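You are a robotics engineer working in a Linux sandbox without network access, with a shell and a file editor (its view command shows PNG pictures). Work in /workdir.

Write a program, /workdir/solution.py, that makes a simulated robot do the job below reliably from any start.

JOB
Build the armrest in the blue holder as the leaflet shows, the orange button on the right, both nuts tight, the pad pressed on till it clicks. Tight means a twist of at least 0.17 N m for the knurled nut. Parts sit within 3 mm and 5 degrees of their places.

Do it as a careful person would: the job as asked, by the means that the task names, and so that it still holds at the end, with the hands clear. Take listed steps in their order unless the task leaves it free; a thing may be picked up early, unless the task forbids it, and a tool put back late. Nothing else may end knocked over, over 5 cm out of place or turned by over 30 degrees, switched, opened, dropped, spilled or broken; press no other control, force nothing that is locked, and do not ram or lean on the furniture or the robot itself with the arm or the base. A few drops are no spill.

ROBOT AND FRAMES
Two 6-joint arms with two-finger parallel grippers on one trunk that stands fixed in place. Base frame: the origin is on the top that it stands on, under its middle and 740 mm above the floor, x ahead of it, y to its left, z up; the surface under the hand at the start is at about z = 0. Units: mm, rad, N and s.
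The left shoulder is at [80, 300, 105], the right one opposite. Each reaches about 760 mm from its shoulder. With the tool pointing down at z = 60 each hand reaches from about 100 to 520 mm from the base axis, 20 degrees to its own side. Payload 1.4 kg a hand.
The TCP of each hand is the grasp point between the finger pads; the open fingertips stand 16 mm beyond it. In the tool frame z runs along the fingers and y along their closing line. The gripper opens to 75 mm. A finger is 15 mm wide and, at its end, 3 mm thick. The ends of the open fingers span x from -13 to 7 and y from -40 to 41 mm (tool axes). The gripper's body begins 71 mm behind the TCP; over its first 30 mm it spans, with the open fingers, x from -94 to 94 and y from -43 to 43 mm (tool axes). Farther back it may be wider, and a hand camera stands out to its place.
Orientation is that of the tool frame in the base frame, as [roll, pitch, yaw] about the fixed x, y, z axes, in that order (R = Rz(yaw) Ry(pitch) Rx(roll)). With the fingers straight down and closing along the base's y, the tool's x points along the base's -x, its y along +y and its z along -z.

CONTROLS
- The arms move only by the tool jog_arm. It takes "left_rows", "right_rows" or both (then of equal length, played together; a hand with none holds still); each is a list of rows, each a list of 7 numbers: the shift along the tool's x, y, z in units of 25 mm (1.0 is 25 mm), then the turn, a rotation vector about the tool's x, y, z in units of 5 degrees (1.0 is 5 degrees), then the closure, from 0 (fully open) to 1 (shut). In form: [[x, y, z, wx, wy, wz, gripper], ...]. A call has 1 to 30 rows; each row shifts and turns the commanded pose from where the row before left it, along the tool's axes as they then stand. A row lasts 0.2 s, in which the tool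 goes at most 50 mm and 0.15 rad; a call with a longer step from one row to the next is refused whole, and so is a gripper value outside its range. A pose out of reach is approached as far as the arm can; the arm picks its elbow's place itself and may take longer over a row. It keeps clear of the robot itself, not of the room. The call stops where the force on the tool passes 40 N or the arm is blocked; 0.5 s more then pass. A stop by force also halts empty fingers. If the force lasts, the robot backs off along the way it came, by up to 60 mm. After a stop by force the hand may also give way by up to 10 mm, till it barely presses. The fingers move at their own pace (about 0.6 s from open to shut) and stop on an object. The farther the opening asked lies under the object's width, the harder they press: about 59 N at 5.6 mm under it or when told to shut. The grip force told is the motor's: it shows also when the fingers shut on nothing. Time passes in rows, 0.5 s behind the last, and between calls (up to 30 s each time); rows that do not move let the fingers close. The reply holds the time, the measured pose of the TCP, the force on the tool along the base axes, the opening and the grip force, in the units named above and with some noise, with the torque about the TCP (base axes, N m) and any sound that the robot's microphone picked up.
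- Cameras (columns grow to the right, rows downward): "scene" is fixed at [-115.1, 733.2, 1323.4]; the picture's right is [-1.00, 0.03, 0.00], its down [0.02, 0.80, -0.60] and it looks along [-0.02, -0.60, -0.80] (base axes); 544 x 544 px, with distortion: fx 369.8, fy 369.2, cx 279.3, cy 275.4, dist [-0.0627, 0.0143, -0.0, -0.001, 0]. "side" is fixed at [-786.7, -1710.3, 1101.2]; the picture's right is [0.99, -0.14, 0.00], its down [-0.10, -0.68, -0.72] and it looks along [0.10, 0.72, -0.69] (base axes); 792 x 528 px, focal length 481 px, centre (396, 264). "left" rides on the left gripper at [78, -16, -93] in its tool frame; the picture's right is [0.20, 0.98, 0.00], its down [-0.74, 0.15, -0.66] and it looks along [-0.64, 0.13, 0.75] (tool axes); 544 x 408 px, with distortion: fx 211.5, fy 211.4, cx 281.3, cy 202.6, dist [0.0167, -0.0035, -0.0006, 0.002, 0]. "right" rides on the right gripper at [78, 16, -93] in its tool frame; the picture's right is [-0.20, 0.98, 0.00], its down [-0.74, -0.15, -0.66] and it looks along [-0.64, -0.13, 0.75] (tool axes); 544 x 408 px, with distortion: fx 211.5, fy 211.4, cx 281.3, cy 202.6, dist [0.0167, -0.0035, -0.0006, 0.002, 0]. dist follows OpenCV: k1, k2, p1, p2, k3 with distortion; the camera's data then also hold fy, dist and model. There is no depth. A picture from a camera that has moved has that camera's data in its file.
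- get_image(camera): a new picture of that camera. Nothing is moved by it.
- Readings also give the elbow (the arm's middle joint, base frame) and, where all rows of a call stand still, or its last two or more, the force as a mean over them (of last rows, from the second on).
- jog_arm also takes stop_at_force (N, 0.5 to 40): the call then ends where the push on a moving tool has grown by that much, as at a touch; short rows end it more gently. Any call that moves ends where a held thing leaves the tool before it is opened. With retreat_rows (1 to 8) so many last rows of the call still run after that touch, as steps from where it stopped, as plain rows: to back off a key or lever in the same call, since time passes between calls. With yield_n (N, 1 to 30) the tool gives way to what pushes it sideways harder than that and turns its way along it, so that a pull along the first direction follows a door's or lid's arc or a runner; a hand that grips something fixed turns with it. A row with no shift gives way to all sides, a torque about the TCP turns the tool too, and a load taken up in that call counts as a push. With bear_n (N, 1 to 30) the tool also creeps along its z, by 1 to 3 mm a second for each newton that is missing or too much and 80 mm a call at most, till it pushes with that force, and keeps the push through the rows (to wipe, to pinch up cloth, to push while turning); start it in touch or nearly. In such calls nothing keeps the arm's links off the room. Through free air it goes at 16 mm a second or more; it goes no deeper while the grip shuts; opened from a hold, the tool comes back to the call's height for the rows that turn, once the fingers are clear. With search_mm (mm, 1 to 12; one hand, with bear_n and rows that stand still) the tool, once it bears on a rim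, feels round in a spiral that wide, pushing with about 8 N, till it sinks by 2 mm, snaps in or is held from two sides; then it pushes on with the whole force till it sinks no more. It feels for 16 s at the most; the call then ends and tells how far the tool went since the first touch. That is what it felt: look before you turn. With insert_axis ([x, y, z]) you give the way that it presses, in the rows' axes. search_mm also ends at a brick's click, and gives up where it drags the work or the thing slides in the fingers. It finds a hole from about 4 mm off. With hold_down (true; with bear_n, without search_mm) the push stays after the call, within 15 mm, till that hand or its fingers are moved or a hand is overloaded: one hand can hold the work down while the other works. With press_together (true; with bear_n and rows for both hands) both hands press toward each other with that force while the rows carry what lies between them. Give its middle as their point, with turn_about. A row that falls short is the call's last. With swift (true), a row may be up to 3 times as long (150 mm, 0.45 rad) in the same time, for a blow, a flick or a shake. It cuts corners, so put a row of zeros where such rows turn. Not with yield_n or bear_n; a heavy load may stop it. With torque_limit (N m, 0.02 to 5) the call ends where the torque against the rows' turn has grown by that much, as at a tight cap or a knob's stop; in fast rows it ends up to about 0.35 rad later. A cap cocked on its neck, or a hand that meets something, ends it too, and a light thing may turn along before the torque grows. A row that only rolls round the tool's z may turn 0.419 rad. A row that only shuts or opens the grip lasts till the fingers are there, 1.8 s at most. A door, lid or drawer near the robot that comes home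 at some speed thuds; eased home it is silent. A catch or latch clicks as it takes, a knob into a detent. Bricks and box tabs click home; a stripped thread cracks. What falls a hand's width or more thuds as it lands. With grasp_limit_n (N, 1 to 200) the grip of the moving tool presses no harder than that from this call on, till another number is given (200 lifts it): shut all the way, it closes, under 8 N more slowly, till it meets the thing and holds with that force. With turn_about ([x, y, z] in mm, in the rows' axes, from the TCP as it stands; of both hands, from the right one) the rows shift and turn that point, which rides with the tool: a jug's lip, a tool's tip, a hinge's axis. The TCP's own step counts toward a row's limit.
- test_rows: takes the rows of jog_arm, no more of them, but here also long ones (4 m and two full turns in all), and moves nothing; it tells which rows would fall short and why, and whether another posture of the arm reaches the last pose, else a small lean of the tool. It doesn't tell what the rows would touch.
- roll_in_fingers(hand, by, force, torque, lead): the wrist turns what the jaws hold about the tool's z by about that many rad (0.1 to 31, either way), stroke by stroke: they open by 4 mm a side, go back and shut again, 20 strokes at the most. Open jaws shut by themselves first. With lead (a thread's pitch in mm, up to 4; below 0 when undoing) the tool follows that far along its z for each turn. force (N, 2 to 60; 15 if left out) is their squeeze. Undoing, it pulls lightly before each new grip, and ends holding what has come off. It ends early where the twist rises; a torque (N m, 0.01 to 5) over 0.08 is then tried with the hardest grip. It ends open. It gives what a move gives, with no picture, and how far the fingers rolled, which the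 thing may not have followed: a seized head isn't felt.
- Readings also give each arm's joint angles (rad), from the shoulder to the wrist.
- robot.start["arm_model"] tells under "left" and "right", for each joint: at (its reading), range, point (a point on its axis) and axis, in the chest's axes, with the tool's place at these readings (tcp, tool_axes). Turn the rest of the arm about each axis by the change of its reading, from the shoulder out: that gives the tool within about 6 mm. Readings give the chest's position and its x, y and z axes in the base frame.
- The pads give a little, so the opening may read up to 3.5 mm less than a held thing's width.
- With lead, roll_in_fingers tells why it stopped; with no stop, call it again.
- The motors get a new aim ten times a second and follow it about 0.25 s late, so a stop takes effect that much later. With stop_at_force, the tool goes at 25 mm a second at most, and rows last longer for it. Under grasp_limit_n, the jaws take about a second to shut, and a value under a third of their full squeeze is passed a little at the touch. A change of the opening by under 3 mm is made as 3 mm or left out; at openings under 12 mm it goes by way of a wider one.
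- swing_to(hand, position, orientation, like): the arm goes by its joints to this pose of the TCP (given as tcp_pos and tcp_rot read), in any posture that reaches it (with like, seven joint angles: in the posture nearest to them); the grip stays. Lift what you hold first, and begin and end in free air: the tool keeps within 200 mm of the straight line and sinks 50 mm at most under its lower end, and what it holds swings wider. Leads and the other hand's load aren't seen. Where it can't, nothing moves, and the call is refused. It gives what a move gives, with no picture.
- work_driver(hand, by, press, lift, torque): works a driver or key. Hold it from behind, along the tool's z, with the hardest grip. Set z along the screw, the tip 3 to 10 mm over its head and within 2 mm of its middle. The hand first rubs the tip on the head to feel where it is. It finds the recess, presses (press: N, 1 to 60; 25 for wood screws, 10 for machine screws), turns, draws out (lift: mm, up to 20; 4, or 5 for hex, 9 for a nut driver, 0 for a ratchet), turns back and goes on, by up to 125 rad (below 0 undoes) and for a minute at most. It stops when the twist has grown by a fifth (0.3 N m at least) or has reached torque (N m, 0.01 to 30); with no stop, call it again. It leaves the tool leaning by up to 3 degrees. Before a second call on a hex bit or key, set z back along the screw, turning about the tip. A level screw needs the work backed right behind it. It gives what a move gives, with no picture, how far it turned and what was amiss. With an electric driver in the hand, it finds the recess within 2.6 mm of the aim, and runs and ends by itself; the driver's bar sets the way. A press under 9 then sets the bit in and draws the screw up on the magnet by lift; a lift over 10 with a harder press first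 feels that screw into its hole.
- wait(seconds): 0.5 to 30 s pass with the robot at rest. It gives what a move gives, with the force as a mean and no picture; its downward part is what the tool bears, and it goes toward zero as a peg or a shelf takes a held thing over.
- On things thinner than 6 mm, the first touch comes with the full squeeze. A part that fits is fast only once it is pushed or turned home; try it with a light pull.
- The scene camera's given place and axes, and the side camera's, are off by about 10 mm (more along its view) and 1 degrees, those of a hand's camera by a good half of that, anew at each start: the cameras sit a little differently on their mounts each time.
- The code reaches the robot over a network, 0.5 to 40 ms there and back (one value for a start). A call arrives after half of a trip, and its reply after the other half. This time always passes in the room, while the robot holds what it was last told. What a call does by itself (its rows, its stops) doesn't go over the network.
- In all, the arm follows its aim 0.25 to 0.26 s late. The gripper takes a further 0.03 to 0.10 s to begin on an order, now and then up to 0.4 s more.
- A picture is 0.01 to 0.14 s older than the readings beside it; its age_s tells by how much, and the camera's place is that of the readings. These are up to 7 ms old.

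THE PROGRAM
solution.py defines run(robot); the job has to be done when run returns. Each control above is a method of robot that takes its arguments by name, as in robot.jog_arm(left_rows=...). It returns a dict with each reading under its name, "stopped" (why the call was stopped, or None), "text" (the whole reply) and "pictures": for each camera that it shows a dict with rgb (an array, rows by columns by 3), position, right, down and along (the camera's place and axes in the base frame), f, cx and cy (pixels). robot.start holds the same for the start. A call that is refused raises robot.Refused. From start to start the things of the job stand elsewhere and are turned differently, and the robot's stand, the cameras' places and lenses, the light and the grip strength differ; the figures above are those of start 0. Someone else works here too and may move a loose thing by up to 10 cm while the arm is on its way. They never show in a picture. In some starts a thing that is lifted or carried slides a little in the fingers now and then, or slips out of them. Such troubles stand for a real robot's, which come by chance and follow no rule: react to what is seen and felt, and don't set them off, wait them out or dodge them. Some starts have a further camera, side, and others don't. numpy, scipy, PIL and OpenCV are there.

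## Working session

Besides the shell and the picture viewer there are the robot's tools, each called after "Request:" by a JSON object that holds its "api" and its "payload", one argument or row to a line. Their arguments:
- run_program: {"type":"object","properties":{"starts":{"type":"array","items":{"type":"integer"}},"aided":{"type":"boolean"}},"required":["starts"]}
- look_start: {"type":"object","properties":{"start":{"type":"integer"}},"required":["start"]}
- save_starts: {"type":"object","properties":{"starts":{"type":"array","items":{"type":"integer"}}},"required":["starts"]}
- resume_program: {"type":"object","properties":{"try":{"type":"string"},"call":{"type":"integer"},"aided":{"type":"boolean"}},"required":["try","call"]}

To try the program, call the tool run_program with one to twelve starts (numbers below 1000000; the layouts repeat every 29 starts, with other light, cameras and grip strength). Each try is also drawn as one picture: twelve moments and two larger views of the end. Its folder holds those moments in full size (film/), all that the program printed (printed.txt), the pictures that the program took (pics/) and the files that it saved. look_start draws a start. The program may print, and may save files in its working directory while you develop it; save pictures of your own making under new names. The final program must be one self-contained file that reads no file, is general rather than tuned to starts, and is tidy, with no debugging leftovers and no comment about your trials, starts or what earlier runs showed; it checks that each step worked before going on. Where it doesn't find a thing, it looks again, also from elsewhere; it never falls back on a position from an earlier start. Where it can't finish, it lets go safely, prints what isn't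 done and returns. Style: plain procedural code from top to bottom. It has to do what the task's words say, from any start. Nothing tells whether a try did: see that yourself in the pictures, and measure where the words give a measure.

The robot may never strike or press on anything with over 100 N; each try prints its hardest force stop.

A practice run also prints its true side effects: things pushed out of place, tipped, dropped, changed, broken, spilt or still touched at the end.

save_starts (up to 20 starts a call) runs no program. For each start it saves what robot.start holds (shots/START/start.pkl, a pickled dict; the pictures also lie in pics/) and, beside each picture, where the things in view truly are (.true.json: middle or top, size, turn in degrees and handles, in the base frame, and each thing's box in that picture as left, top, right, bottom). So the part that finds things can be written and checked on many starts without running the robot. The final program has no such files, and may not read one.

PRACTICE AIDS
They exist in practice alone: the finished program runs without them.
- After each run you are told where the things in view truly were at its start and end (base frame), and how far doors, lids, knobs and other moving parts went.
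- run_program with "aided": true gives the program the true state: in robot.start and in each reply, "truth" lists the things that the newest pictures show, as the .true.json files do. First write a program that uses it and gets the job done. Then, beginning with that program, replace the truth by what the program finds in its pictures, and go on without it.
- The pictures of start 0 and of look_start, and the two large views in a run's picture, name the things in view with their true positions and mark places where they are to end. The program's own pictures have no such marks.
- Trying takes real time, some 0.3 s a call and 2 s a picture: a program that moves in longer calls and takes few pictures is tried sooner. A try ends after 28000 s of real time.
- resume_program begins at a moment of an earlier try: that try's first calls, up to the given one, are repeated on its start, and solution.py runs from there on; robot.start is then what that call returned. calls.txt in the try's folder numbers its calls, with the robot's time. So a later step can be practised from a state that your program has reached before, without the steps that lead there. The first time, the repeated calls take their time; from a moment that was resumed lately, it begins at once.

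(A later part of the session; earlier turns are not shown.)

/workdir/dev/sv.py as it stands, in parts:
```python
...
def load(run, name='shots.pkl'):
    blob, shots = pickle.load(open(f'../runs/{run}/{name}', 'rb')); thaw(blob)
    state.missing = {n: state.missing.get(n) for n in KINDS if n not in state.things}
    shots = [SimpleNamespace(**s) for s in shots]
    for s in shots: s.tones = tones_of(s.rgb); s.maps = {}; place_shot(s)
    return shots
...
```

```bash
cd /workdir; cat src/f_find.py; cat dev/x_job.py dev/spy.py dev/lib.py dev/build.py
```

```text
# ---------------------------------------------------------------- finding things

CELL, STEP, WHOLE_TABLE = 3., 4, ((-30, 760), (-640, 640))
ON_TABLE, LOOSE = (1.5, 1.5, 1, .3, .3, 2), (2, 2, 2, 8, 8, 8)


def table_points(shot):
    """Where the lines of sight through a coarse grid of pixels come down to the table."""
    grid = np.mgrid[0:FREE_ROWS:STEP, 0:shot.size[1]:STEP][::-1].transpose(1, 2, 0) + (STEP - 1) / 2
    flat = cv2.undistortPoints(grid.reshape(-1, 1, 2), shot.lens, shot.dist)[:, 0]
    rays = np.c_[flat, np.ones(len(flat))] @ shot.pose[:3, :3].T
    return (shot.pose[:3, 3] + rays * (1 - shot.pose[2, 3]) / np.minimum(rays[:, 2:], -.05)).reshape(*grid.shape[:2], 3)


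def colours_of(shot):
    """Each pixel's colour, as compared with the table's in the same picture."""
    if "colours" not in shot.maps:
        colours = np.log(cv2.GaussianBlur(shot.rgb[:FREE_ROWS].astype(np.float32), (0, 0), .6) + 12) @ OPPONENT.T
        points, table = table_points(shot), np.array([4.85, .12, .22])
        near = colours[::STEP, ::STEP][norm(points[..., :2] - (300, 0)) < 650]
        for width in (.08, .05, .03, .03):
            weights = np.exp(-(((near - table) / (.4, width / 2, width)) ** 2).sum(1) / 2)
            table = (weights @ near + 5 * table) / (weights.sum() + 5)
        shot.maps["colours"] = colours - table.astype(np.float32)
    return shot.maps["colours"]


def likeness(shot, kind):
    """Two maps: how likely each pixel shows that kind of thing, and whether anything known stands in the way."""
    own, table = (np.exp(-(((colours_of(shot) - np.float32(mean)) / np.float32(spread)) ** 2).sum(-1) / 2) / np.prod(spread) ** .5
                  for mean, spread in (COLOURS[kind], COLOURS["table"]))
    points = table_points(shot)
    clear = unhidden(shot, points.reshape(-1, 3), [thing for thing in state.things.values() if not thing.shape.deck])
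    clear = cv2.resize(clear.reshape(points.shape[:2]).astype(np.float32), None, fx=STEP, fy=STEP)[:FREE_ROWS]
    clear = cv2.erode(clear, np.ones((7, 7), np.uint8))
    return np.dstack([clear * own / (own + table + .04 / np.prod(COLOURS[kind][1]) ** .5), clear]).astype(np.float32)


def presence(views, points):
    """For rows of points, the share of the views in which they have the colour that is sought."""
    total = np.zeros(points.shape[:-1] + (2,))
    for shot, maps in views:
        pixels, seen = project(shot, points)
        total += sample(maps, pixels) * (seen * (400 / np.maximum(norm(points - shot.pose[:3, 3]), 250)) ** 2)[..., None]
    return total[..., 0] / (total[..., 1] + .7)


def probes(shape, rest):
    """Points just inside the edges of the resting shape, and points just outside them."""
    shell = max(shape.reach / 6, 5)
    edges = state.rng.choice(len(shape.at), 6000, p=shape.length / shape.length.sum())
    points = shape.at[edges] + state.rng.normal(size=(6000, 3)) * shell * .6
    outside, heights = depth(shape.pieces, points), carry(rest, points)[:, 2]
    inner, outer = outside < -.5, (outside > shell / 3) & (heights > -1)
    if shape.shiny:  # its upright faces mirror the table
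        inner &= depth(shape.pieces, points + 4 * rest[2, :3]) > 0
        outer &= abs(heights - np.median(heights[inner])) < shell
    return points[inner][:50], points[outer][:70]


def floor_under(points, *but):
    """The points straight below these on the table, or on the shelf that stands there."""
    floor = points * (1, 1, 0)
    for shelf in standing(*but):
        if shelf.shape.deck:
            inside = depth(shelf.shape.pieces, carry(inverse(shelf.pose), points * (1, 1, 0) + 3 * UP)) < 0
            floor[..., 2] += shelf.shape.deck * inside
    return floor


def seeds(views, inner, outer, region):
    """The places and headings in the region (x and y spans) at which the inner points, and not the outer, show the colour."""
    height, radius = np.percentile(inner[:, 2], 40), int(norm(np.vstack([inner, outer])[:, :2]).max() / CELL) + 2
    grid = floor_under(np.stack(np.meshgrid(*[np.arange(*span, CELL) for span in region], 0, indexing="ij"), -1)[:, :, 0])
    free = (room_to(standing() + FOOT_PLATES, grid + UP * max(height, 5), 0.) > 3) & (norm(grid[..., :2]) > 62)
    found = presence(views, grid + UP * height).astype(np.float32)
    turns, scores = turn(2, np.linspace(0, 2 * np.pi, 2 * radius, endpoint=False)), []
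    for R in turns:
        pattern = np.zeros((2 * radius + 1,) * 2, np.float32)
        for points, weight in ((inner, 1), (outer, -.8)):
            np.add.at(pattern, tuple(((points @ R[:2].T / CELL).round().astype(int) + radius).T), weight / len(points))
        scores.append(cv2.filter2D(found, -1, cv2.GaussianBlur(pattern, (0, 0), .8), borderType=cv2.BORDER_CONSTANT))
    best = np.max(scores, 0) * free
    peaks = np.argwhere((best == cv2.dilate(best, np.ones((radius + 3,) * 2, np.uint8))) & (best > best.max() * .4))
    peaks = tuple(peaks[np.argsort(-best[tuple(peaks.T)])[:6]].T)
    return frame(grid[peaks], turns[np.array([score[peaks] for score in scores]).argmax(0)])


def new_thing(name, pose):
    return SimpleNamespace(name=name, shape=SHAPES[name.split()[-1]], pose=pose, hand=None, spread=LOOSE, merit=0.)


def half_turned(shape, pose):
    return pose @ frame(shape.middle, turn(2, np.pi)) @ frame(-shape.middle)


def candidates(views, name, region, rest):
    """The likely poses of the named thing in the region, resting that way, as things with a merit."""
    shape, found = SHAPES[KINDS[name]], []
    inner, outer = probes(shape, rest)
    for seed in seeds(views, carry(rest, inner), carry(rest, outer), region):
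        near = [view for view in views if project(view[0], carry(seed @ rest, inner))[1].mean() > .4]
        near = sorted(near, key=lambda view: norm((view[0].pose - seed)[:3, 3]))[:10]
        shots = [shot for shot, _ in near]

        def contrast(poses):
            return presence(near, carry(poses, inner)).mean(1) - .8 * presence(near, carry(poses, outer)).mean(1)

        pose, colour = evolve(seed @ frame(R=turn(2, np.arange(50) * np.pi / 25)) @ rest, shape.middle,
                              (shape.reach / 4, shape.reach / 4, 3, 0, 0, 25), [contrast] * 3)
        if colour < .2 or np.median(room_to(standing(), carry(pose, inner), 0., -np.inf)) < 1:
            continue
        if found and colour < .6 * max(thing.colour for thing in found):
            continue
        for flip in range(1 + (shape.spins == 1)):
            thing = new_thing(name, half_turned(shape, pose) if flip else pose)
            comb(shots[:7], thing, (2 + shape.reach / 8, 2 + shape.reach / 8, 2.5, .3, .3, 9))
            fit(shots, [thing], [(5, 5, 4, 1, 1, 6)], reaches=(4, 3), drift=(.01, .01))
            settle(shots, thing)
            thing.merit = thing.support * colour * (1 if rest[2, 2] == 1 else .85)
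            thing.colour = colour
            found.append(thing)
    return found


def stand(thing):
    """Stands the thing on what is under it, if it is near one of its ways to rest."""
    shape = thing.shape
    rest = max(shape.rests, key=lambda rest: lean_of(shape, rest) @ lean_of(shape, thing.pose))
    floor, lowest = floor_under(carry(thing.pose, shape.middle), thing), carry(thing.pose, shape.corners)[:, 2].min()
    thing.spread = LOOSE
    if lean_of(shape, rest) @ lean_of(shape, thing.pose) > np.cos(14 * DEG) and abs(lowest - floor[2]) < 9:
        likes = spun(shape, thing.pose)[:, :3, :3] @ rest[:3, :3].T
        R = likes[likes[:, 2, 2].argmax()]
        thing.pose, thing.spread = frame(floor, turn(2, heading(R))) @ rest, ON_TABLE


def settle(shots, thing):
    """Fits a resting thing to the pictures and notes how well they support it."""
    stand(thing)
    drifts = [(stance, stance.drift) for shot in shots for stance in shot.stances.values()]
    fit(shots, [thing], [np.multiply(thing.spread, (2, 2, 1.5, 1, 1, 2))], reaches=(4, 3, 2, 2), drift=(.5, .1))
    thing.support = support(shots, thing)[0]
    for stance, drift in drifts:
        stance.drift = drift
    for shot in shots:
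        place_shot(shot)


def lean_of(shape, pose):
    """Which way is up in the shape's axes, as far as it matters for a shape that looks the same when spun."""
    up = pose[2, :3]
    return up if shape.spins == 1 else np.r_[abs(up[:2]), up[2]] if shape.spins == 2 else np.r_[norm(up[:2]), up[2]]


def remember(thing):
    state.things[thing.name] = thing
    state.missing.pop(thing.name, None)


def forget(thing, places):
    """Counts the thing as missing; it is likely to be near those places."""
    del state.things[thing.name]
    state.missing[thing.name] = np.array(places)


def find(shots, name, region=WHOLE_TABLE, least=.45, sure=.67):
    """Seeks a missing thing in the pictures, upright first and in other ways unless it is then sure."""
    views, shape, found = [(shot, likeness(shot, KINDS[name])) for shot in shots], SHAPES[KINDS[name]], []
    for rest in shape.rests + shape.leans:
        found = sorted(found + candidates(views, name, region, rest), key=lambda thing: -thing.merit)
        if found and found[0].support > sure and found[0].colour > .3:
            break
    report(name, found)
    if found and found[0].support > least:
        remember(found[0])
    return name in state.things


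def crossings(ties):
    """The points in space at which the rays to common features meet."""
    points = [np.zeros((0, 3))]
    for first, second, a, b in ties:
        meet = abs(ray_misses(first, second, a, b)[0]) < 1
        a, b, base = a @ first.pose[:3, :3].T, b @ second.pose[:3, :3].T, second.pose[:3, 3] - first.pose[:3, 3]
        normal = np.cross(a, b)
        length = (np.cross(base, b) * normal).sum(1) / (normal ** 2).sum(1)
        points.append((first.pose[:3, 3] + a * length[:, None])[meet & (norm(normal) > .15) & (length > 0) & (length < 900)])
    return np.vstack(points)


def find_leaflet(shots, ties):
    """Finds the leaning sheet that most of the common features lie on."""
    points = crossings(ties)
    points = points[(points[:, 2] > 15) & (points[:, 2] < 265)]
    axes = turn(2, np.arange(-90, 91) * DEG)
    ahead, aside, up = np.moveaxis(points @ axes, -1, 0)
    front = ahead - up * 158 / 265
    votes = np.array([np.convolve(np.histogram(row, 400, (200, 1000))[0], np.ones(4), "same") for row in front])
    if votes.max() < 40:
        return
    best, step = np.unravel_index(votes.argmax(), votes.shape)
    middle = np.percentile(aside[best][abs(front[best] - 200 - 2 * step) < 5], (1, 99)).mean()
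    leaflet = new_thing("leaflet", frame(axes[best] @ (200 + 2 * step + 96, middle, 0), axes[best]))
    comb(shots, leaflet, (22, 22, 3, .3, .3, .7))
    settle(shots, leaflet)
    remember(leaflet)
def save_shots(shots, name='shots.pkl'):
    pickle.dump((freeze(), [{k: v for k, v in vars(s).items() if k not in ('tones', 'maps')} for s in shots]), open(name, 'wb'))
def report(name, found, _r=report):
    if 'holder' in state.things and state.robot.n > 60: _r(name, found)
_find = find
def find(shots, name, region=WHOLE_TABLE, **kw):
    if state.robot.n > 60: save_shots(shots, f'find_{state.robot.n}_{name[:3]}.pkl')
    return _find(shots, name, region, **kw)
_stock = take_stock
def take_stock(shots):
    save_shots(shots); _stock(shots)
    print(' '.join(f"{n[:3]} {support(shots, x)[0]:.2f}" + ('L' if x.spread is LOOSE else '') + (f' t{np.arccos(x.pose[2,2])/DEG:.0f}' if x.pose[2, 2] < .99 else '') + ';' for n, x in state.things.items() if n != 'wall'), 'MISSING', list(state.missing))
def run(robot):
    import resource
    try:
        if RESUME:
            state.robot = Spy(robot); state.robot.n = thaw(RESUME); note(robot.start)
        else:
            connect(Spy(robot)); state.done = []; survey(); checkpoint('survey')
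        for step in STEPS.values():
            if step.name in state.done: continue
            if globals().get('UNTIL') == step.name: return
            held = [h for h in HANDS if state.arms[h].load]
            if held:
                thing = state.arms[held[0]].load; guide_on(held[0], step)
                if is_seated(step, thing.pose): state.fitted.append(step.name)
            if step.name not in state.fitted:
                fit_part(step)
                if KINDS[step.name] in ('nut', 'pad'): checkpoint(step.name + '_loose')
            if KINDS[step.name] == "nut": tighten(state.things[step.name])
            if step.name == "pad": press_pad()
            state.done.append(step.name); checkpoint(step.name)
        for hand in HANDS: park(hand)
        print('ALL DONE')
    except Exception: traceback.print_exc(file=__import__('sys').stdout)
    finally: dump(); print('calls', state.robot.n, 'cpu', round(time.process_time()), 'MB', resource.getrusage(resource.RUSAGE_SELF).ru_maxrss // 1024)
import base64, zlib, traceback
class Spy:
    """counts and logs the calls"""
    def __init__(s, robot, n=0): s.r, s.n, s.start, s.Refused = robot, n, robot.start, robot.Refused
    def __getattr__(s, name):
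        def call(**kw):
            try: r = getattr(s.r, name)(**kw)
            except s.r.Refused as e:
                print('REFUSED', name, e); raise
            s.n += 1
            if name != 'get_image':
                if r.get('stopped'): print('   STOP', s.n, r['stopped'])
                if 'out of reach' in r['text']: print('   SHORT', s.n, r['text'][r['text'].find('out of reach'):].split('\n')[0])
                i = r['text'].find('heard:')
                if i >= 0: print('   SOUND', s.n, r['text'][i:i + 100].split('\n')[0])
            LOG.append(dict(n=s.n, name=name, kw=kw, r={k: v for k, v in r.items() if k != 'pictures'}))
            return r
        return call
def freeze():
    things = {k: {**vars(t), 'shape': [n for n, s in SHAPES.items() if s is t.shape][0]} for k, t in state.things.items()}
    arms = {h: {**vars(a), 'load': a.load and a.load.name, 'stance': None} for h, a in state.arms.items()}
    extra = {k: v for k, v in vars(state).items() if k not in ('robot', 'things', 'arms', 'shots', 'reading')}
    return pickle.dumps((getattr(state.robot, 'n', 0), things, arms, extra))
def thaw(blob):
    n, things, arms, extra = pickle.loads(blob)
    state.things = {k: SimpleNamespace(**{**t, 'shape': SHAPES[t['shape']]}) for k, t in things.items()}
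    state.arms = {h: SimpleNamespace(**{**a, 'load': a['load'] and state.things[a['load']]}) for h, a in arms.items()}
    vars(state).update(extra)
    return n
def checkpoint(name):
    open(f'ck_{name.replace(" ", "_")}.pkl', 'wb').write(freeze()); print('== checkpoint', name, 'call', state.robot.n, 't', state.reading['t'], 'cpu', round(time.process_time()))
_take, _fit = take, fit
def take(hand):
    s = _take(hand); s.n = getattr(state.robot, 'n', 0); return s
FITS = []
def fit(shots, things, spreads, *a, **kw):
    if a: kw["reaches"] = a[0]
    rec = None
    if len(shots) <= 2 and kw.get('drift') != (.01, .01):
        rec = dict(state=freeze(), shots=pickle.dumps([{k: v for k, v in vars(s).items() if k not in ('rgb', 'tones', 'colours', 'maps')} for s in shots]), things=[getattr(t, 'name', '') for t in things], spreads=spreads, kw={k: v for k, v in kw.items() if k != 'others'}, n=getattr(shots[-1], 'n', 0))
    out = _fit(shots, things, spreads, **kw)
    if rec: rec['after'] = [t.pose for t in things]; rec['drift'] = {h: s.drift for h, s in shots[-1].stances.items()}; FITS.append(rec)
    return out
LAGS = []
_learn = learn_lag
def learn_lag(hand, command, ways, moved):
    a = state.arms[hand]; LAGS.append(dict(hand=hand, command=command, ways=ways, moved=moved, motors=a.motors, burden=a.burden, load=a.load and a.load.name, lag=a.lag, n=state.robot.n))
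    _learn(hand, command, ways, moved)
def dump(): pickle.dump((LOG, FITS), open('log.pkl', 'wb')); pickle.dump(LAGS, open('lags.pkl', 'wb'))
import pickle, time
LOG = []
ERR0 = {'left': np.r_[np.array([1.67, .39, -.05, -2.55, .54, -.88]) * DEG, USUAL_ERRORS[6:18], -4.37, -.46, -6.56, np.array([.07, -.15, .22]) * DEG, -3.42, -.78, 2.03, -.06 * DEG, -.78 * DEG, 0],
        'right': np.r_[np.array([-2.04, .04, .25, 2.27, -2.17, -.28]) * DEG, USUAL_ERRORS[6:18], -3.95, -2.48, 2.3, np.array([-.2, -.41, -.03]) * DEG, 1.92, -1.98, -2.8, -.12 * DEG, -.59 * DEG, 0]}
TRUE0 = inverse(frame((.3, -1.63, 0), turn(2, 1.406 * DEG)))
NAMES = {'arm bracket': 'bracket', 'guide sleeve': 'sleeve', 'arm column': 'column', 'height button': 'button', 'button spring': 'spring', 'head cover': 'cover',
         'knurled nut': 'nut', 'arm pad': 'pad', 'column stand': 'stand', 'fittings board': 'board', 'leaflet': 'leaflet'}
np.set_printoptions(precision=2, suppress=True, linewidth=170)
def truth_things(truth):
    out = {}
    if isinstance(truth, dict): truth = truth['things']
    for t in truth:
        k = NAMES[t['name']]; sh = SHAPES[k]
        R = turn(2, (t['yaw'] + (90 if k == 'bracket' else 0)) * DEG)
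        name = k if k != 'nut' or 'nut' not in out else 'nut2'
        out[name] = SimpleNamespace(name=name, shape=sh, pose=frame(np.array(t['centre']) - R @ sh.middle, R), hand=None)
    return out
def dump(): pickle.dump(LOG, open('log.pkl', 'wb'))
def load_shots(L):
    """shots from a log of pictures with readings"""
    out = []; rb = state.robot
    for x in L:
        if x['kind'] != 'pic': continue
        note(x['rd'])
        for h in HANDS: state.arms[h].way = x['way'][h]
        state.robot = SimpleNamespace(get_image=lambda camera: {'pictures': {camera: x['pic']}})
        out.append(take(x['c'])); out[-1].what = x.get('what')
    state.robot = rb
    return out
def draw(shot, things, s=2, others=None, crop=None):
    im = cv2.resize((255 * (shot.rgb[:FREE_ROWS + 10, :, ::-1] / 255.) ** .8).astype(np.uint8), None, fx=s, fy=s, interpolation=cv2.INTER_CUBIC)
    for t in things:
        idx, o = visible_edges(shot, t)
        if not len(idx): continue
        m = match_edges(shot, t, idx, 2)
        for p, off, bel in zip(m.pixels, m.offset, m.belief):
            col = (0, 255, 0) if abs(off) < .7 and bel > .4 else (255, 120, 0) if bel <= .4 else (0, 0, 255)
            cv2.circle(im, tuple(((p + .5) * s * 16 - 8).round().astype(int)), 14, col, -1, cv2.LINE_AA, 4)
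    if crop is not None:
        c = (project(shot, crop[0][None])[0][0] + .5) * s
        im = cv2.getRectSubPix(im, (int(crop[1] * s), int(crop[2] * s)), tuple(c.round()))
    return im[::-1, ::-1].copy()

def report(name, found):
    txt = ''
    for x in found[:3]:
        txt += f" | {carry(x.pose, x.shape.middle).round().astype(int)} y{heading(x.pose)/DEG:.0f} t{np.arccos(min(x.pose[2,2],1))/DEG:.0f}{'L' * (x.spread is LOOSE)} c{x.colour:.2f} s{x.support:.2f} m{x.merit:.2f}"
    print(f'  {name:10s} {time.process_time():.0f}', txt)
"""build.py [extra dev files...] [ck=path] [NAME=value]: concatenates src/*.py (+ dev files) into solution.py and dev/sol.py"""
import sys,glob,os,pickle
os.chdir('/workdir')
src=''.join(open(f).read() for f in sorted(glob.glob('src/*.py')))
open('dev/sol.py','w').write(src)
args=sys.argv[1:]
if args==['final']: open('solution.py','w').write(src)
elif args:
    extra='\n\nRESUME = None\n'
    for a in args:
        if a.startswith('ck='):
            b=open(a[3:],'rb').read(); extra+=f'RESUME = {b!r}\n'; print('resume call',pickle.loads(b)[0])
        elif '=' in a: extra+=a+'\n'
    extra+=''.join('\n\n'+open('dev/'+f).read() for f in args if '=' not in f)
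    open('solution.py','w').write(src+extra)
```

```bash
cd /workdir; cat src/e_see.py; python -c "
import pickle
s=pickle.load(open('shots/0/start.pkl','rb'))
m=s['arm_model']['left']
print(m if isinstance(m,dict) else m)
"
```

```text
# ---------------------------------------------------------------- pictures

OPPONENT = np.array([[.33, .34, .33], [.8, -.8, 0], [.4, .4, -.8]], np.float32)
FREE_ROWS = 275


def camera_place(picture):
    axes = np.array([picture["right"], picture["down"], picture["along"]], float).T
    return frame(picture["position"], Rotation.from_matrix(axes).as_matrix())


def stance_of(hand):
    """A record of how the arm stands; its drift is what the pictures add to the joint readings."""
    arm = state.arms[hand]
    if arm.stance is None or abs(arm.stance.motors - arm.motors).max() > .0015 or abs(arm.stance.opening - arm.opening) > 1:
        near = arm.stance is not None and abs(arm.stance.motors - arm.motors).max() < .15
        arm.stance = SimpleNamespace(hand=hand, motors=arm.motors, way=arm.way, opening=arm.opening, burden=arm.burden,
                                     drift=arm.stance.drift if near else np.zeros(6))
    return arm.stance


def place_shot(shot):
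    """Works out where the tools and the camera were when the picture was taken."""
    for stance in shot.stances.values():
        stance.q = true_angles(stance.hand, stance.motors, stance.way, stance.burden)
        stance.pose = nudged(linkage(stance.hand, stance.q)[2], stance.drift)
    arm = state.arms[shot.hand]
    shot.pose = shot.stances[shot.hand].pose @ nudged(arm.mount, arm.errors[MOUNT])
    return shot


def tones_of(rgb):
    """Brightness and two colour contrasts, with the grain smoothed."""
    return cv2.GaussianBlur(rgb.astype(np.float32) @ OPPONENT.T, (0, 0), .6)


def take(hand):
    """A picture from this hand's camera."""
    picture = state.robot.get_image(camera=hand)["pictures"][hand]
    arm = state.arms[hand]
    arm.motors = solve_joints(hand, camera_place(picture) @ inverse(arm.mount), as_read=True)
    stance_of(hand).motors = arm.motors
    rgb = picture["rgb"][:FREE_ROWS + 10].copy()
    return place_shot(SimpleNamespace(hand=hand, rgb=rgb, tones=tones_of(rgb), maps={}, lens=arm.lens, dist=arm.dist,
                                      size=arm.size, stances={h: stance_of(h) for h in HANDS}))


def project(shot, points):
    """The pixels of points, and which of them lie in the usable part of the picture."""
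    x, y, z = np.moveaxis((points - shot.pose[:3, 3]) @ shot.pose[:3, :3], -1, 0)
    x, y = x / np.maximum(z, 1), y / np.maximum(z, 1)
    k1, k2, p1, p2, k3 = shot.dist
    r2 = np.minimum(x * x + y * y, 3.5)
    gain = 1 + r2 * (k1 + r2 * (k2 + r2 * k3))
    u = shot.lens[0, 2] + shot.lens[0, 0] * (x * gain + 2 * p1 * x * y + p2 * (r2 + 2 * x * x))
    v = shot.lens[1, 2] + shot.lens[1, 1] * (y * gain + 2 * p2 * x * y + p1 * (r2 + 2 * y * y))
    return np.stack([u, v], -1), (z > 25) & (u > 3) & (u < shot.size[1] - 4) & (v > 3) & (v < FREE_ROWS)


def sample(image, pixels):
    """The image's values at rows of pixels."""
    return cv2.remap(image, pixels.astype(np.float32), None, cv2.INTER_LINEAR, borderMode=cv2.BORDER_REPLICATE)


def fingers(stance):
    return [SimpleNamespace(shape=FINGERS[side], pose=frame((0, side * stance.opening / 2, 0)), hand=stance.hand)
            for side in (1, -1)]


def pose_in(shot, thing):
    return thing.pose if thing.hand is None else shot.stances[thing.hand].pose @ thing.pose


def hidden_by(shape, pose, eye, points, swell):
    """Which points the solid, grown by swell, hides from the eye."""
    eye, points = carry(inverse(pose), eye), carry(inverse(pose), points)
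    hidden = np.zeros(len(points), bool)
    near = distance_to_sight(shape.middle[None], eye, points)[:, 0] < shape.reach + 3
    for planes in shape.pieces if near.any() else ():
        start = points[near] @ planes[:, :3].T + planes[:, 3] - swell
        change = planes[:, :3] @ eye + planes[:, 3] - swell - start
        crossing = -start / np.where(abs(change) < 1e-9, 1e-9, change)
        hidden[near] |= (np.where(change < 0, crossing, 0).max(1).clip(0) <
                         np.where(change >= 0, crossing, 1).min(1).clip(None, 1))
    return hidden


def distance_to_sight(centres, eye, points):
    """The distances of the centres (columns) from the lines of sight to the points (rows)."""
    rays, centres = points - eye, centres - eye
    share = (rays @ centres.T / (rays ** 2).sum(1)[:, None]).clip(0, 1)
    return norm(centres - share[..., None] * rays[:, None])


def unhidden(shot, points, things, own=None):
    """Which points the camera sees past the robot and those things."""
    eye, far = shot.pose[:3, 3], shot.stances[OTHER[shot.hand]]
    seen = project(shot, points)[1]
    for other in fingers(shot.stances[shot.hand]) + fingers(far) + FOOT_PLATES + things:
        if seen.any() and not (other.shape is own and other.hand):
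            swell = 1.2 if other.hand else .3
            seen[seen] = ~hidden_by(other.shape, pose_in(shot, other), eye, points[seen], swell)
    centres, radii = arm_balls(far.hand, far.q, far.opening)
    bulk = np.vstack([np.c_[centres, radii][radii > 13]] + FIXTURES)
    seen[seen] = (distance_to_sight(bulk[:, :3], eye, points[seen]) > bulk[:, 3] * .85).all(1)
    return seen


def visible_edges(shot, thing):
    """The numbers of the thing's edge points that show in the picture, and which of them are on its outline."""
    shape, pose, eye = thing.shape, pose_in(shot, thing), shot.pose[:3, 3]
    sight = unit(carry(inverse(pose), eye) - shape.at)
    first, second = (shape.n1 * sight).sum(1) > 0, (shape.n2 * sight).sum(1) > 0
    index = np.flatnonzero(np.where(shape.sharp, first | second, first != second))
    points = carry(pose, shape.at[index])
    seen = unhidden(shot, points, [other for other in state.things.values() if other is not thing], shape)
    seen[seen] = ~hidden_by(shape, pose, eye, points[seen], -.35)
    index = index[seen]
    return index, ((first != second) | shape.on_rim)[index]


def busy_map(shot):
    """Where the picture is full of fine lines, as on a coil of wire."""
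    if "busy" not in shot.maps:
        slope = sum((cv2.Sobel(shot.tones, -1, *order, scale=1 / 8) ** 2).sum(-1) for order in ((1, 0), (0, 1)))
        slope /= (shot.tones[..., 0] + 60) ** 2
        wide, narrow = (cv2.getStructuringElement(cv2.MORPH_ELLIPSE, (size, size)) for size in (5, 3))
        shot.maps["busy"] = cv2.erode(cv2.morphologyEx(slope / (slope + .035 ** 2), cv2.MORPH_CLOSE, wide), narrow)
    return shot.maps["busy"]


def match_edges(shot, thing, index, reach):
    """Looks up to reach pixels across each edge point for the picture's edge."""
    shape, pose = thing.shape, pose_in(shot, thing)
    points = carry(pose, shape.at[index])
    pixels, *moved = project(shot, points + np.r_[np.zeros((1, 3)), np.eye(3) * .1][:, None])[0]
    motion = (np.stack(moved, -1) - pixels[..., None]) * 10
    along = (motion @ (shape.along[index] @ pose[:3, :3].T)[..., None])[..., 0]
    size = np.minimum(norm(along) * shape.length[index], 6) / 6
    along = unit(along)
    across = along[:, ::-1] * (1, -1)
    steps = np.arange(-2 * reach - 3, 2 * reach + 4) / 2
    line = pixels[:, None] + steps[:, None] * across[:, None]
    image = busy_map(shot) if shape.coiled else shot.tones
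    before, middle, after = (sample(image, line + side * along[:, None]) for side in (-1.2, 0, 1.2))
    profile = (before + middle + after) / 3
    if shape.coiled:
        outward = np.sign((across * (pixels - project(shot, carry(pose, shape.middle))[0])).sum(1))
        contrast, level = (profile[:, :-2] - profile[:, 2:]) * outward[:, None], 4.
    else:
        contrast = norm(profile[:, 2:] - profile[:, :-2]) - .2 * norm(after - before)[:, 1:-1]
        level = profile[:, 2:-2, 0] + 60
    low, peak, high = contrast[:, :-2], contrast[:, 1:-1], contrast[:, 2:]
    offsets = steps[2:-2] + .25 * (low - high) / np.minimum(low - 2 * peak + high, -1e-6)
    strength = np.where((peak >= low) & (peak > high), peak.clip(0), 0) / level
    belief = strength ** 2 / (strength ** 2 + .028 ** 2)
    best = np.arange(len(index)), (belief * np.exp(-2 * (steps[2:-2] / (reach + .5)) ** 2)).argmax(1)
    return SimpleNamespace(points=points, pixels=pixels, pull=(across[:, None] @ motion)[:, 0], size=size,
                           offset=offsets[best].clip(-reach - 1, reach + 1), belief=belief[best])


def support(shots, thing, holes_only=False):
    """The share of the thing's visible outline that the pictures bear out, and that outline's length in pixels."""
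    good = total = 0.
    for shot in shots:
        index, outline = visible_edges(shot, thing)
        outline &= thing.shape.on_rim[index] | (not holes_only)
        if outline.any():
            match = match_edges(shot, thing, index[outline], 2)
            good += match.size @ (match.belief * np.exp(-match.offset ** 2 / 2.5))
            total += match.size.sum()
    return good / max(total, 1e-6), total * 6


def about(point, R=np.eye(3)):
    """Turns a nudge about the point, given in the axes R, into a twist about the base's origin."""
    M = np.kron(np.eye(2), R)
    M[:3, 3:] = np.cross(point, R.T).T
    return M


def common_features(shots):
    """For each two pictures that show the same small features, the cameras' rays to them."""
    sift, features, ties = cv2.SIFT_create(700, contrastThreshold=.02), [], []
    for shot in shots:
        spots, marks = sift.detectAndCompute(cv2.cvtColor(shot.rgb[:FREE_ROWS], cv2.COLOR_RGB2GRAY), None)
        if len(spots) > 8:
            flat = cv2.undistortPoints(np.array([[spot.pt] for spot in spots]) - .25, shot.lens, shot.dist)[:, 0]
            features.append((shot, unit(np.c_[flat, np.ones(len(flat))]), np.sqrt(marks / marks.sum(1, keepdims=True))))
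    for (first, a, marks_a), (second, b, marks_b) in itertools.combinations(features, 2):
        unlike = 1 - marks_a @ marks_b.T
        best, (least, next_least) = unlike.argmin(1), np.partition(unlike, 1, 1)[:, :2].T
        good = (least < .55 * next_least) & (unlike.argmin(0)[best] == np.arange(len(a))) & (norm(a - b[best]) > .02)
        if good.sum() > 5:
            ties.append((first, second, a[good], b[best[good]]))
    return ties


def ray_misses(first, second, a, b):
    """By how many pixels the rays of two cameras miss each other, and how that changes with a twist of the first."""
    (a, moment_a), (b, moment_b) = [(rays @ T[:3, :3].T, np.cross(T[:3, 3], rays @ T[:3, :3].T))
                                    for rays, T in ((a, first.pose), (b, second.pose))]
    base = second.pose[:3, 3] - first.pose[:3, 3]
    scale = first.lens[0, 0] / np.sqrt((np.cross(base, a) ** 2 + np.cross(base, b) ** 2).sum(1) + 400)
    change = np.c_[np.cross(a, b), np.cross(a, moment_b) + np.cross(moment_a, b)]
    return -(a * moment_b + b * moment_a).sum(1) * scale, change * scale[:, None]


def fit(shots, things, spreads, reaches=(8, 5, 3, 2, 2), drift=(.7, .15), ties=None):
    """Moves the things' edge models onto the pictures; spreads tell how far (mm, degrees) each pose may be off.

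    With ties between the pictures, the arms are calibrated as well.
    """
    calibrate = ties is not None
    stances = list({id(s): s for shot in shots for s in shot.stances.values()}.values())
    blocks = {id(item): slice(6 * i, 6 * i + 6) for i, item in enumerate(list(things) + stances)}
    count = 6 * len(blocks)
    error_blocks = {hand: slice(count + 30 * i, count + 30 * i + 30) for i, hand in enumerate(HANDS)}
    units = np.repeat((1, DEG), 3)
    stiffness = np.concatenate([np.multiply(s, units) for s in spreads] + [np.repeat(drift, 3) * units] * len(stances)
                               + [ERROR_SPREAD] * 2 * calibrate) ** -2.
    guesses = [thing.pose for thing in things]
    pairs = [(shot, thing) for shot in shots
             for thing in list(things) + (fingers(shot.stances[shot.hand]) if calibrate else [])]

    def tool_motion(stance):
        M = np.zeros((6, len(stiffness)))
        M[:, blocks[id(stance)]] = about(stance.pose[:3, 3])
        if calibrate:
            J, load = jacobian(stance.hand, stance.q, np.zeros(3)), own_weight(stance.hand, stance.motors, stance.burden)
            M[:, error_blocks[stance.hand]] = np.hstack([J, J * load, J * stance.way, 0 * J, about(FOOT[stance.hand])])
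        return M

    def camera_motion(shot):
        M = tool_motion(shot.stances[shot.hand])
        if calibrate:
            M[:, error_blocks[shot.hand]][:, MOUNT] = about(shot.pose[:3, 3], shot.stances[shot.hand].pose[:3, :3])
        return M

    def add(offsets, J, M, weight):
        width = max(reach / 2, 1.)
        weighted = J.T * (weight / (1 + (offsets / width) ** 2) ** 2 / width)
        H[:] += M.T @ (weighted @ J) @ M
        b[:] += M.T @ (weighted @ offsets)

    for round_number, reach in enumerate(reaches):
        cameras = {id(shot): camera_motion(place_shot(shot)) for shot in shots}
        if round_number in (0, len(reaches) - 2):
            edges = [visible_edges(shot, thing)[0] for shot, thing in pairs]
        H = np.diag(stiffness)
        b = -stiffness * np.concatenate([gap(g, t.pose) for g, t in zip(guesses, things)] + [s.drift for s in stances]
                                        + [state.arms[hand].errors - USUAL_ERRORS for hand in HANDS] * calibrate)
        for tie in ties or ():
            add(*ray_misses(*tie), cameras[id(tie[0])] - cameras[id(tie[1])], .3)
        for (shot, thing), index in zip(pairs, edges):
            if len(index) < 4:
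                continue
            parent = shot.stances.get(thing.hand)
            M = (tool_motion(parent) if parent else 0) - cameras[id(shot)]
            if id(thing) in blocks:
                M[:, blocks[id(thing)]] = about(pose_in(shot, thing)[:3, 3], parent.pose[:3, :3] if parent else np.eye(3))
            match = match_edges(shot, thing, index, reach)
            add(match.offset, np.c_[match.pull, np.cross(match.points, match.pull)], M,
                match.size * match.belief * (1 if id(thing) in blocks else .3))
        step = np.linalg.solve(H, b)
        for thing in things:
            thing.pose = nudged(thing.pose, step[blocks[id(thing)]])
        for stance in stances:
            stance.drift = stance.drift + step[blocks[id(stance)]]
        for hand in HANDS * calibrate:
            state.arms[hand].errors = state.arms[hand].errors + step[error_blocks[hand]]
    for shot in shots:
        place_shot(shot)
    return np.sqrt(np.diag(np.linalg.inv(H)))[:6 * len(things)].reshape(-1, 6) / units


def edge_maps(shot, blur):
    """For eight directions, how much more of an edge runs across them at each pixel than round about."""
    if blur not in shot.maps:
        dx, dy = (cv2.Sobel(shot.tones, -1, *order, scale=1 / 8) / (shot.tones[..., :1] + 60) for order in ((1, 0), (0, 1)))
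        xx, xy, yy = (dx * dx).sum(-1), (dx * dy).sum(-1), (dy * dy).sum(-1)
        direction = np.arctan2(2 * xy, xx - yy)
        belief = (xx + yy) / (xx + yy + .028 ** 2)
        maps = [belief * np.cos(direction - np.float32(k * np.pi / 4)).clip(0) ** 2 for k in range(8)]
        maps = [cv2.GaussianBlur(m, (0, 0), blur) - cv2.GaussianBlur(m, (0, 0), 3 * blur) for m in maps]
        shot.maps[blur] = (np.array(maps) * 100 * blur).round().clip(-127, 127).astype(np.int8)
    return shot.maps[blur]


def edge_scores(shot, thing, index, poses, blur):
    """How well those edge points of the thing meet the picture's edges, for each of many poses."""
    shape, parent = thing.shape, shot.stances[thing.hand].pose if thing.hand else np.eye(4)
    pixels, seen = project(shot, carry(parent @ poses, shape.at[index]))
    along = project(shot, carry(parent @ poses, shape.at[index] + shape.along[index]))[0] - pixels
    sector = np.round(np.arctan2(along[..., 0], -along[..., 1]) * 8 / np.pi).astype(int) % 8
    column, row = np.moveaxis(np.round(pixels).astype(int) * seen[..., None], -1, 0)
    return (edge_maps(shot, blur)[sector, row, column] * seen * np.minimum(norm(along) * shape.length[index], 6)).sum(-1)


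def evolve(poses, pivot, spread, scores):
    """Scatters poses about a point of the shape, ever more finely round the best ones; returns the best and its score."""
    for score, (count, share, kept) in zip(scores, ((1500, 1, 25), (400, .25, 8), (400, .08, 1))):
        parents = poses[np.arange(count) % len(poses)]
        scatter = state.rng.normal(size=(count, 6)) * spread * np.repeat((1, DEG), 3) * share
        at = parents[:, :3, :3] @ pivot + parents[:, :3, 3]
        poses = np.vstack([poses, frame(at + scatter[:, :3], Rotation.from_rotvec(scatter[:, 3:]).as_matrix()) @ shifted(parents, -at)])
        merits = score(poses)
        poses = poses[np.argsort(-merits)[:kept]]
    return poses[0], merits.max()


def comb(shots, thing, spread):
    """Leaves the thing at that pose round its own whose edges match best."""
    edges = [visible_edges(shot, thing)[0] for shot in shots]
    edges = [index[::len(index) // 90 + 1] for index in edges]
    pivot = inverse(thing.pose)[:3, 3] if thing.hand else thing.shape.middle
    scores = [lambda poses, blur=blur: sum(edge_scores(shot, thing, index, poses, blur) for shot, index in zip(shots, edges))
              for blur in (3.5, 1.8, 1.)]
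    thing.pose = evolve(thing.pose[None], pivot, spread, scores)[0]


def recover(shots, thing, spread, wide_spread, good=.75):
    """Fits one thing; if the pictures bear that out poorly, combs a wider range. Returns the better support."""
    start = thing.pose
    fit(shots, [thing], [spread])
    best = support(shots, thing)[0], thing.pose
    for _ in range(2):
        if best[0] < good:
            thing.pose = start
            comb(shots, thing, wide_spread)
            fit(shots, [thing], [spread], reaches=(4, 3, 2, 2))
            best = max(best, (support(shots, thing)[0] - .03, thing.pose), key=lambda pair: pair[0])
    thing.pose = best[1]
    return best[0]
{'at': [0.00925, 0.43563, 0.0, 1.34111, 1.37148, 1.55474, 0.01588], 'range': [[-2.58309, 3.01942], [-1.53589, 2.05949], [0.0, 0.0], [0.03491, 3.05433], [-1.53589, 1.53589], [0.03491, 3.10669], [-2.05949, 2.05949]], 'point': [[60.0, 300.0, -40.9], [80.0, 299.8, 0.0], [80.0, 299.8, 0.0], [191.4, 298.8, 239.4], [443.5, 296.4, 248.0], [482.5, 296.1, 173.8], [442.7, 295.9, 138.7]], 'axis': [[0.0, 0.0, -1.0], [0.0092, 1.0, 0.0], [0.0, 0.0, 0.0], [0.0092, 1.0, 0.0], [0.0092, 1.0, 0.0], [0.9999, -0.0092, -0.0067], [0.0068, 0.0159, 0.9999]], 'slides': [False, False, False, False, False, False, False], 'tcp': [397.9, 293.5, 8.0], 'tool_axes': [[-1.0, -0.0067, 0.0069], [-0.0068, 0.9999, -0.0159], [-0.0068, -0.0159, -0.9999]]}
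```

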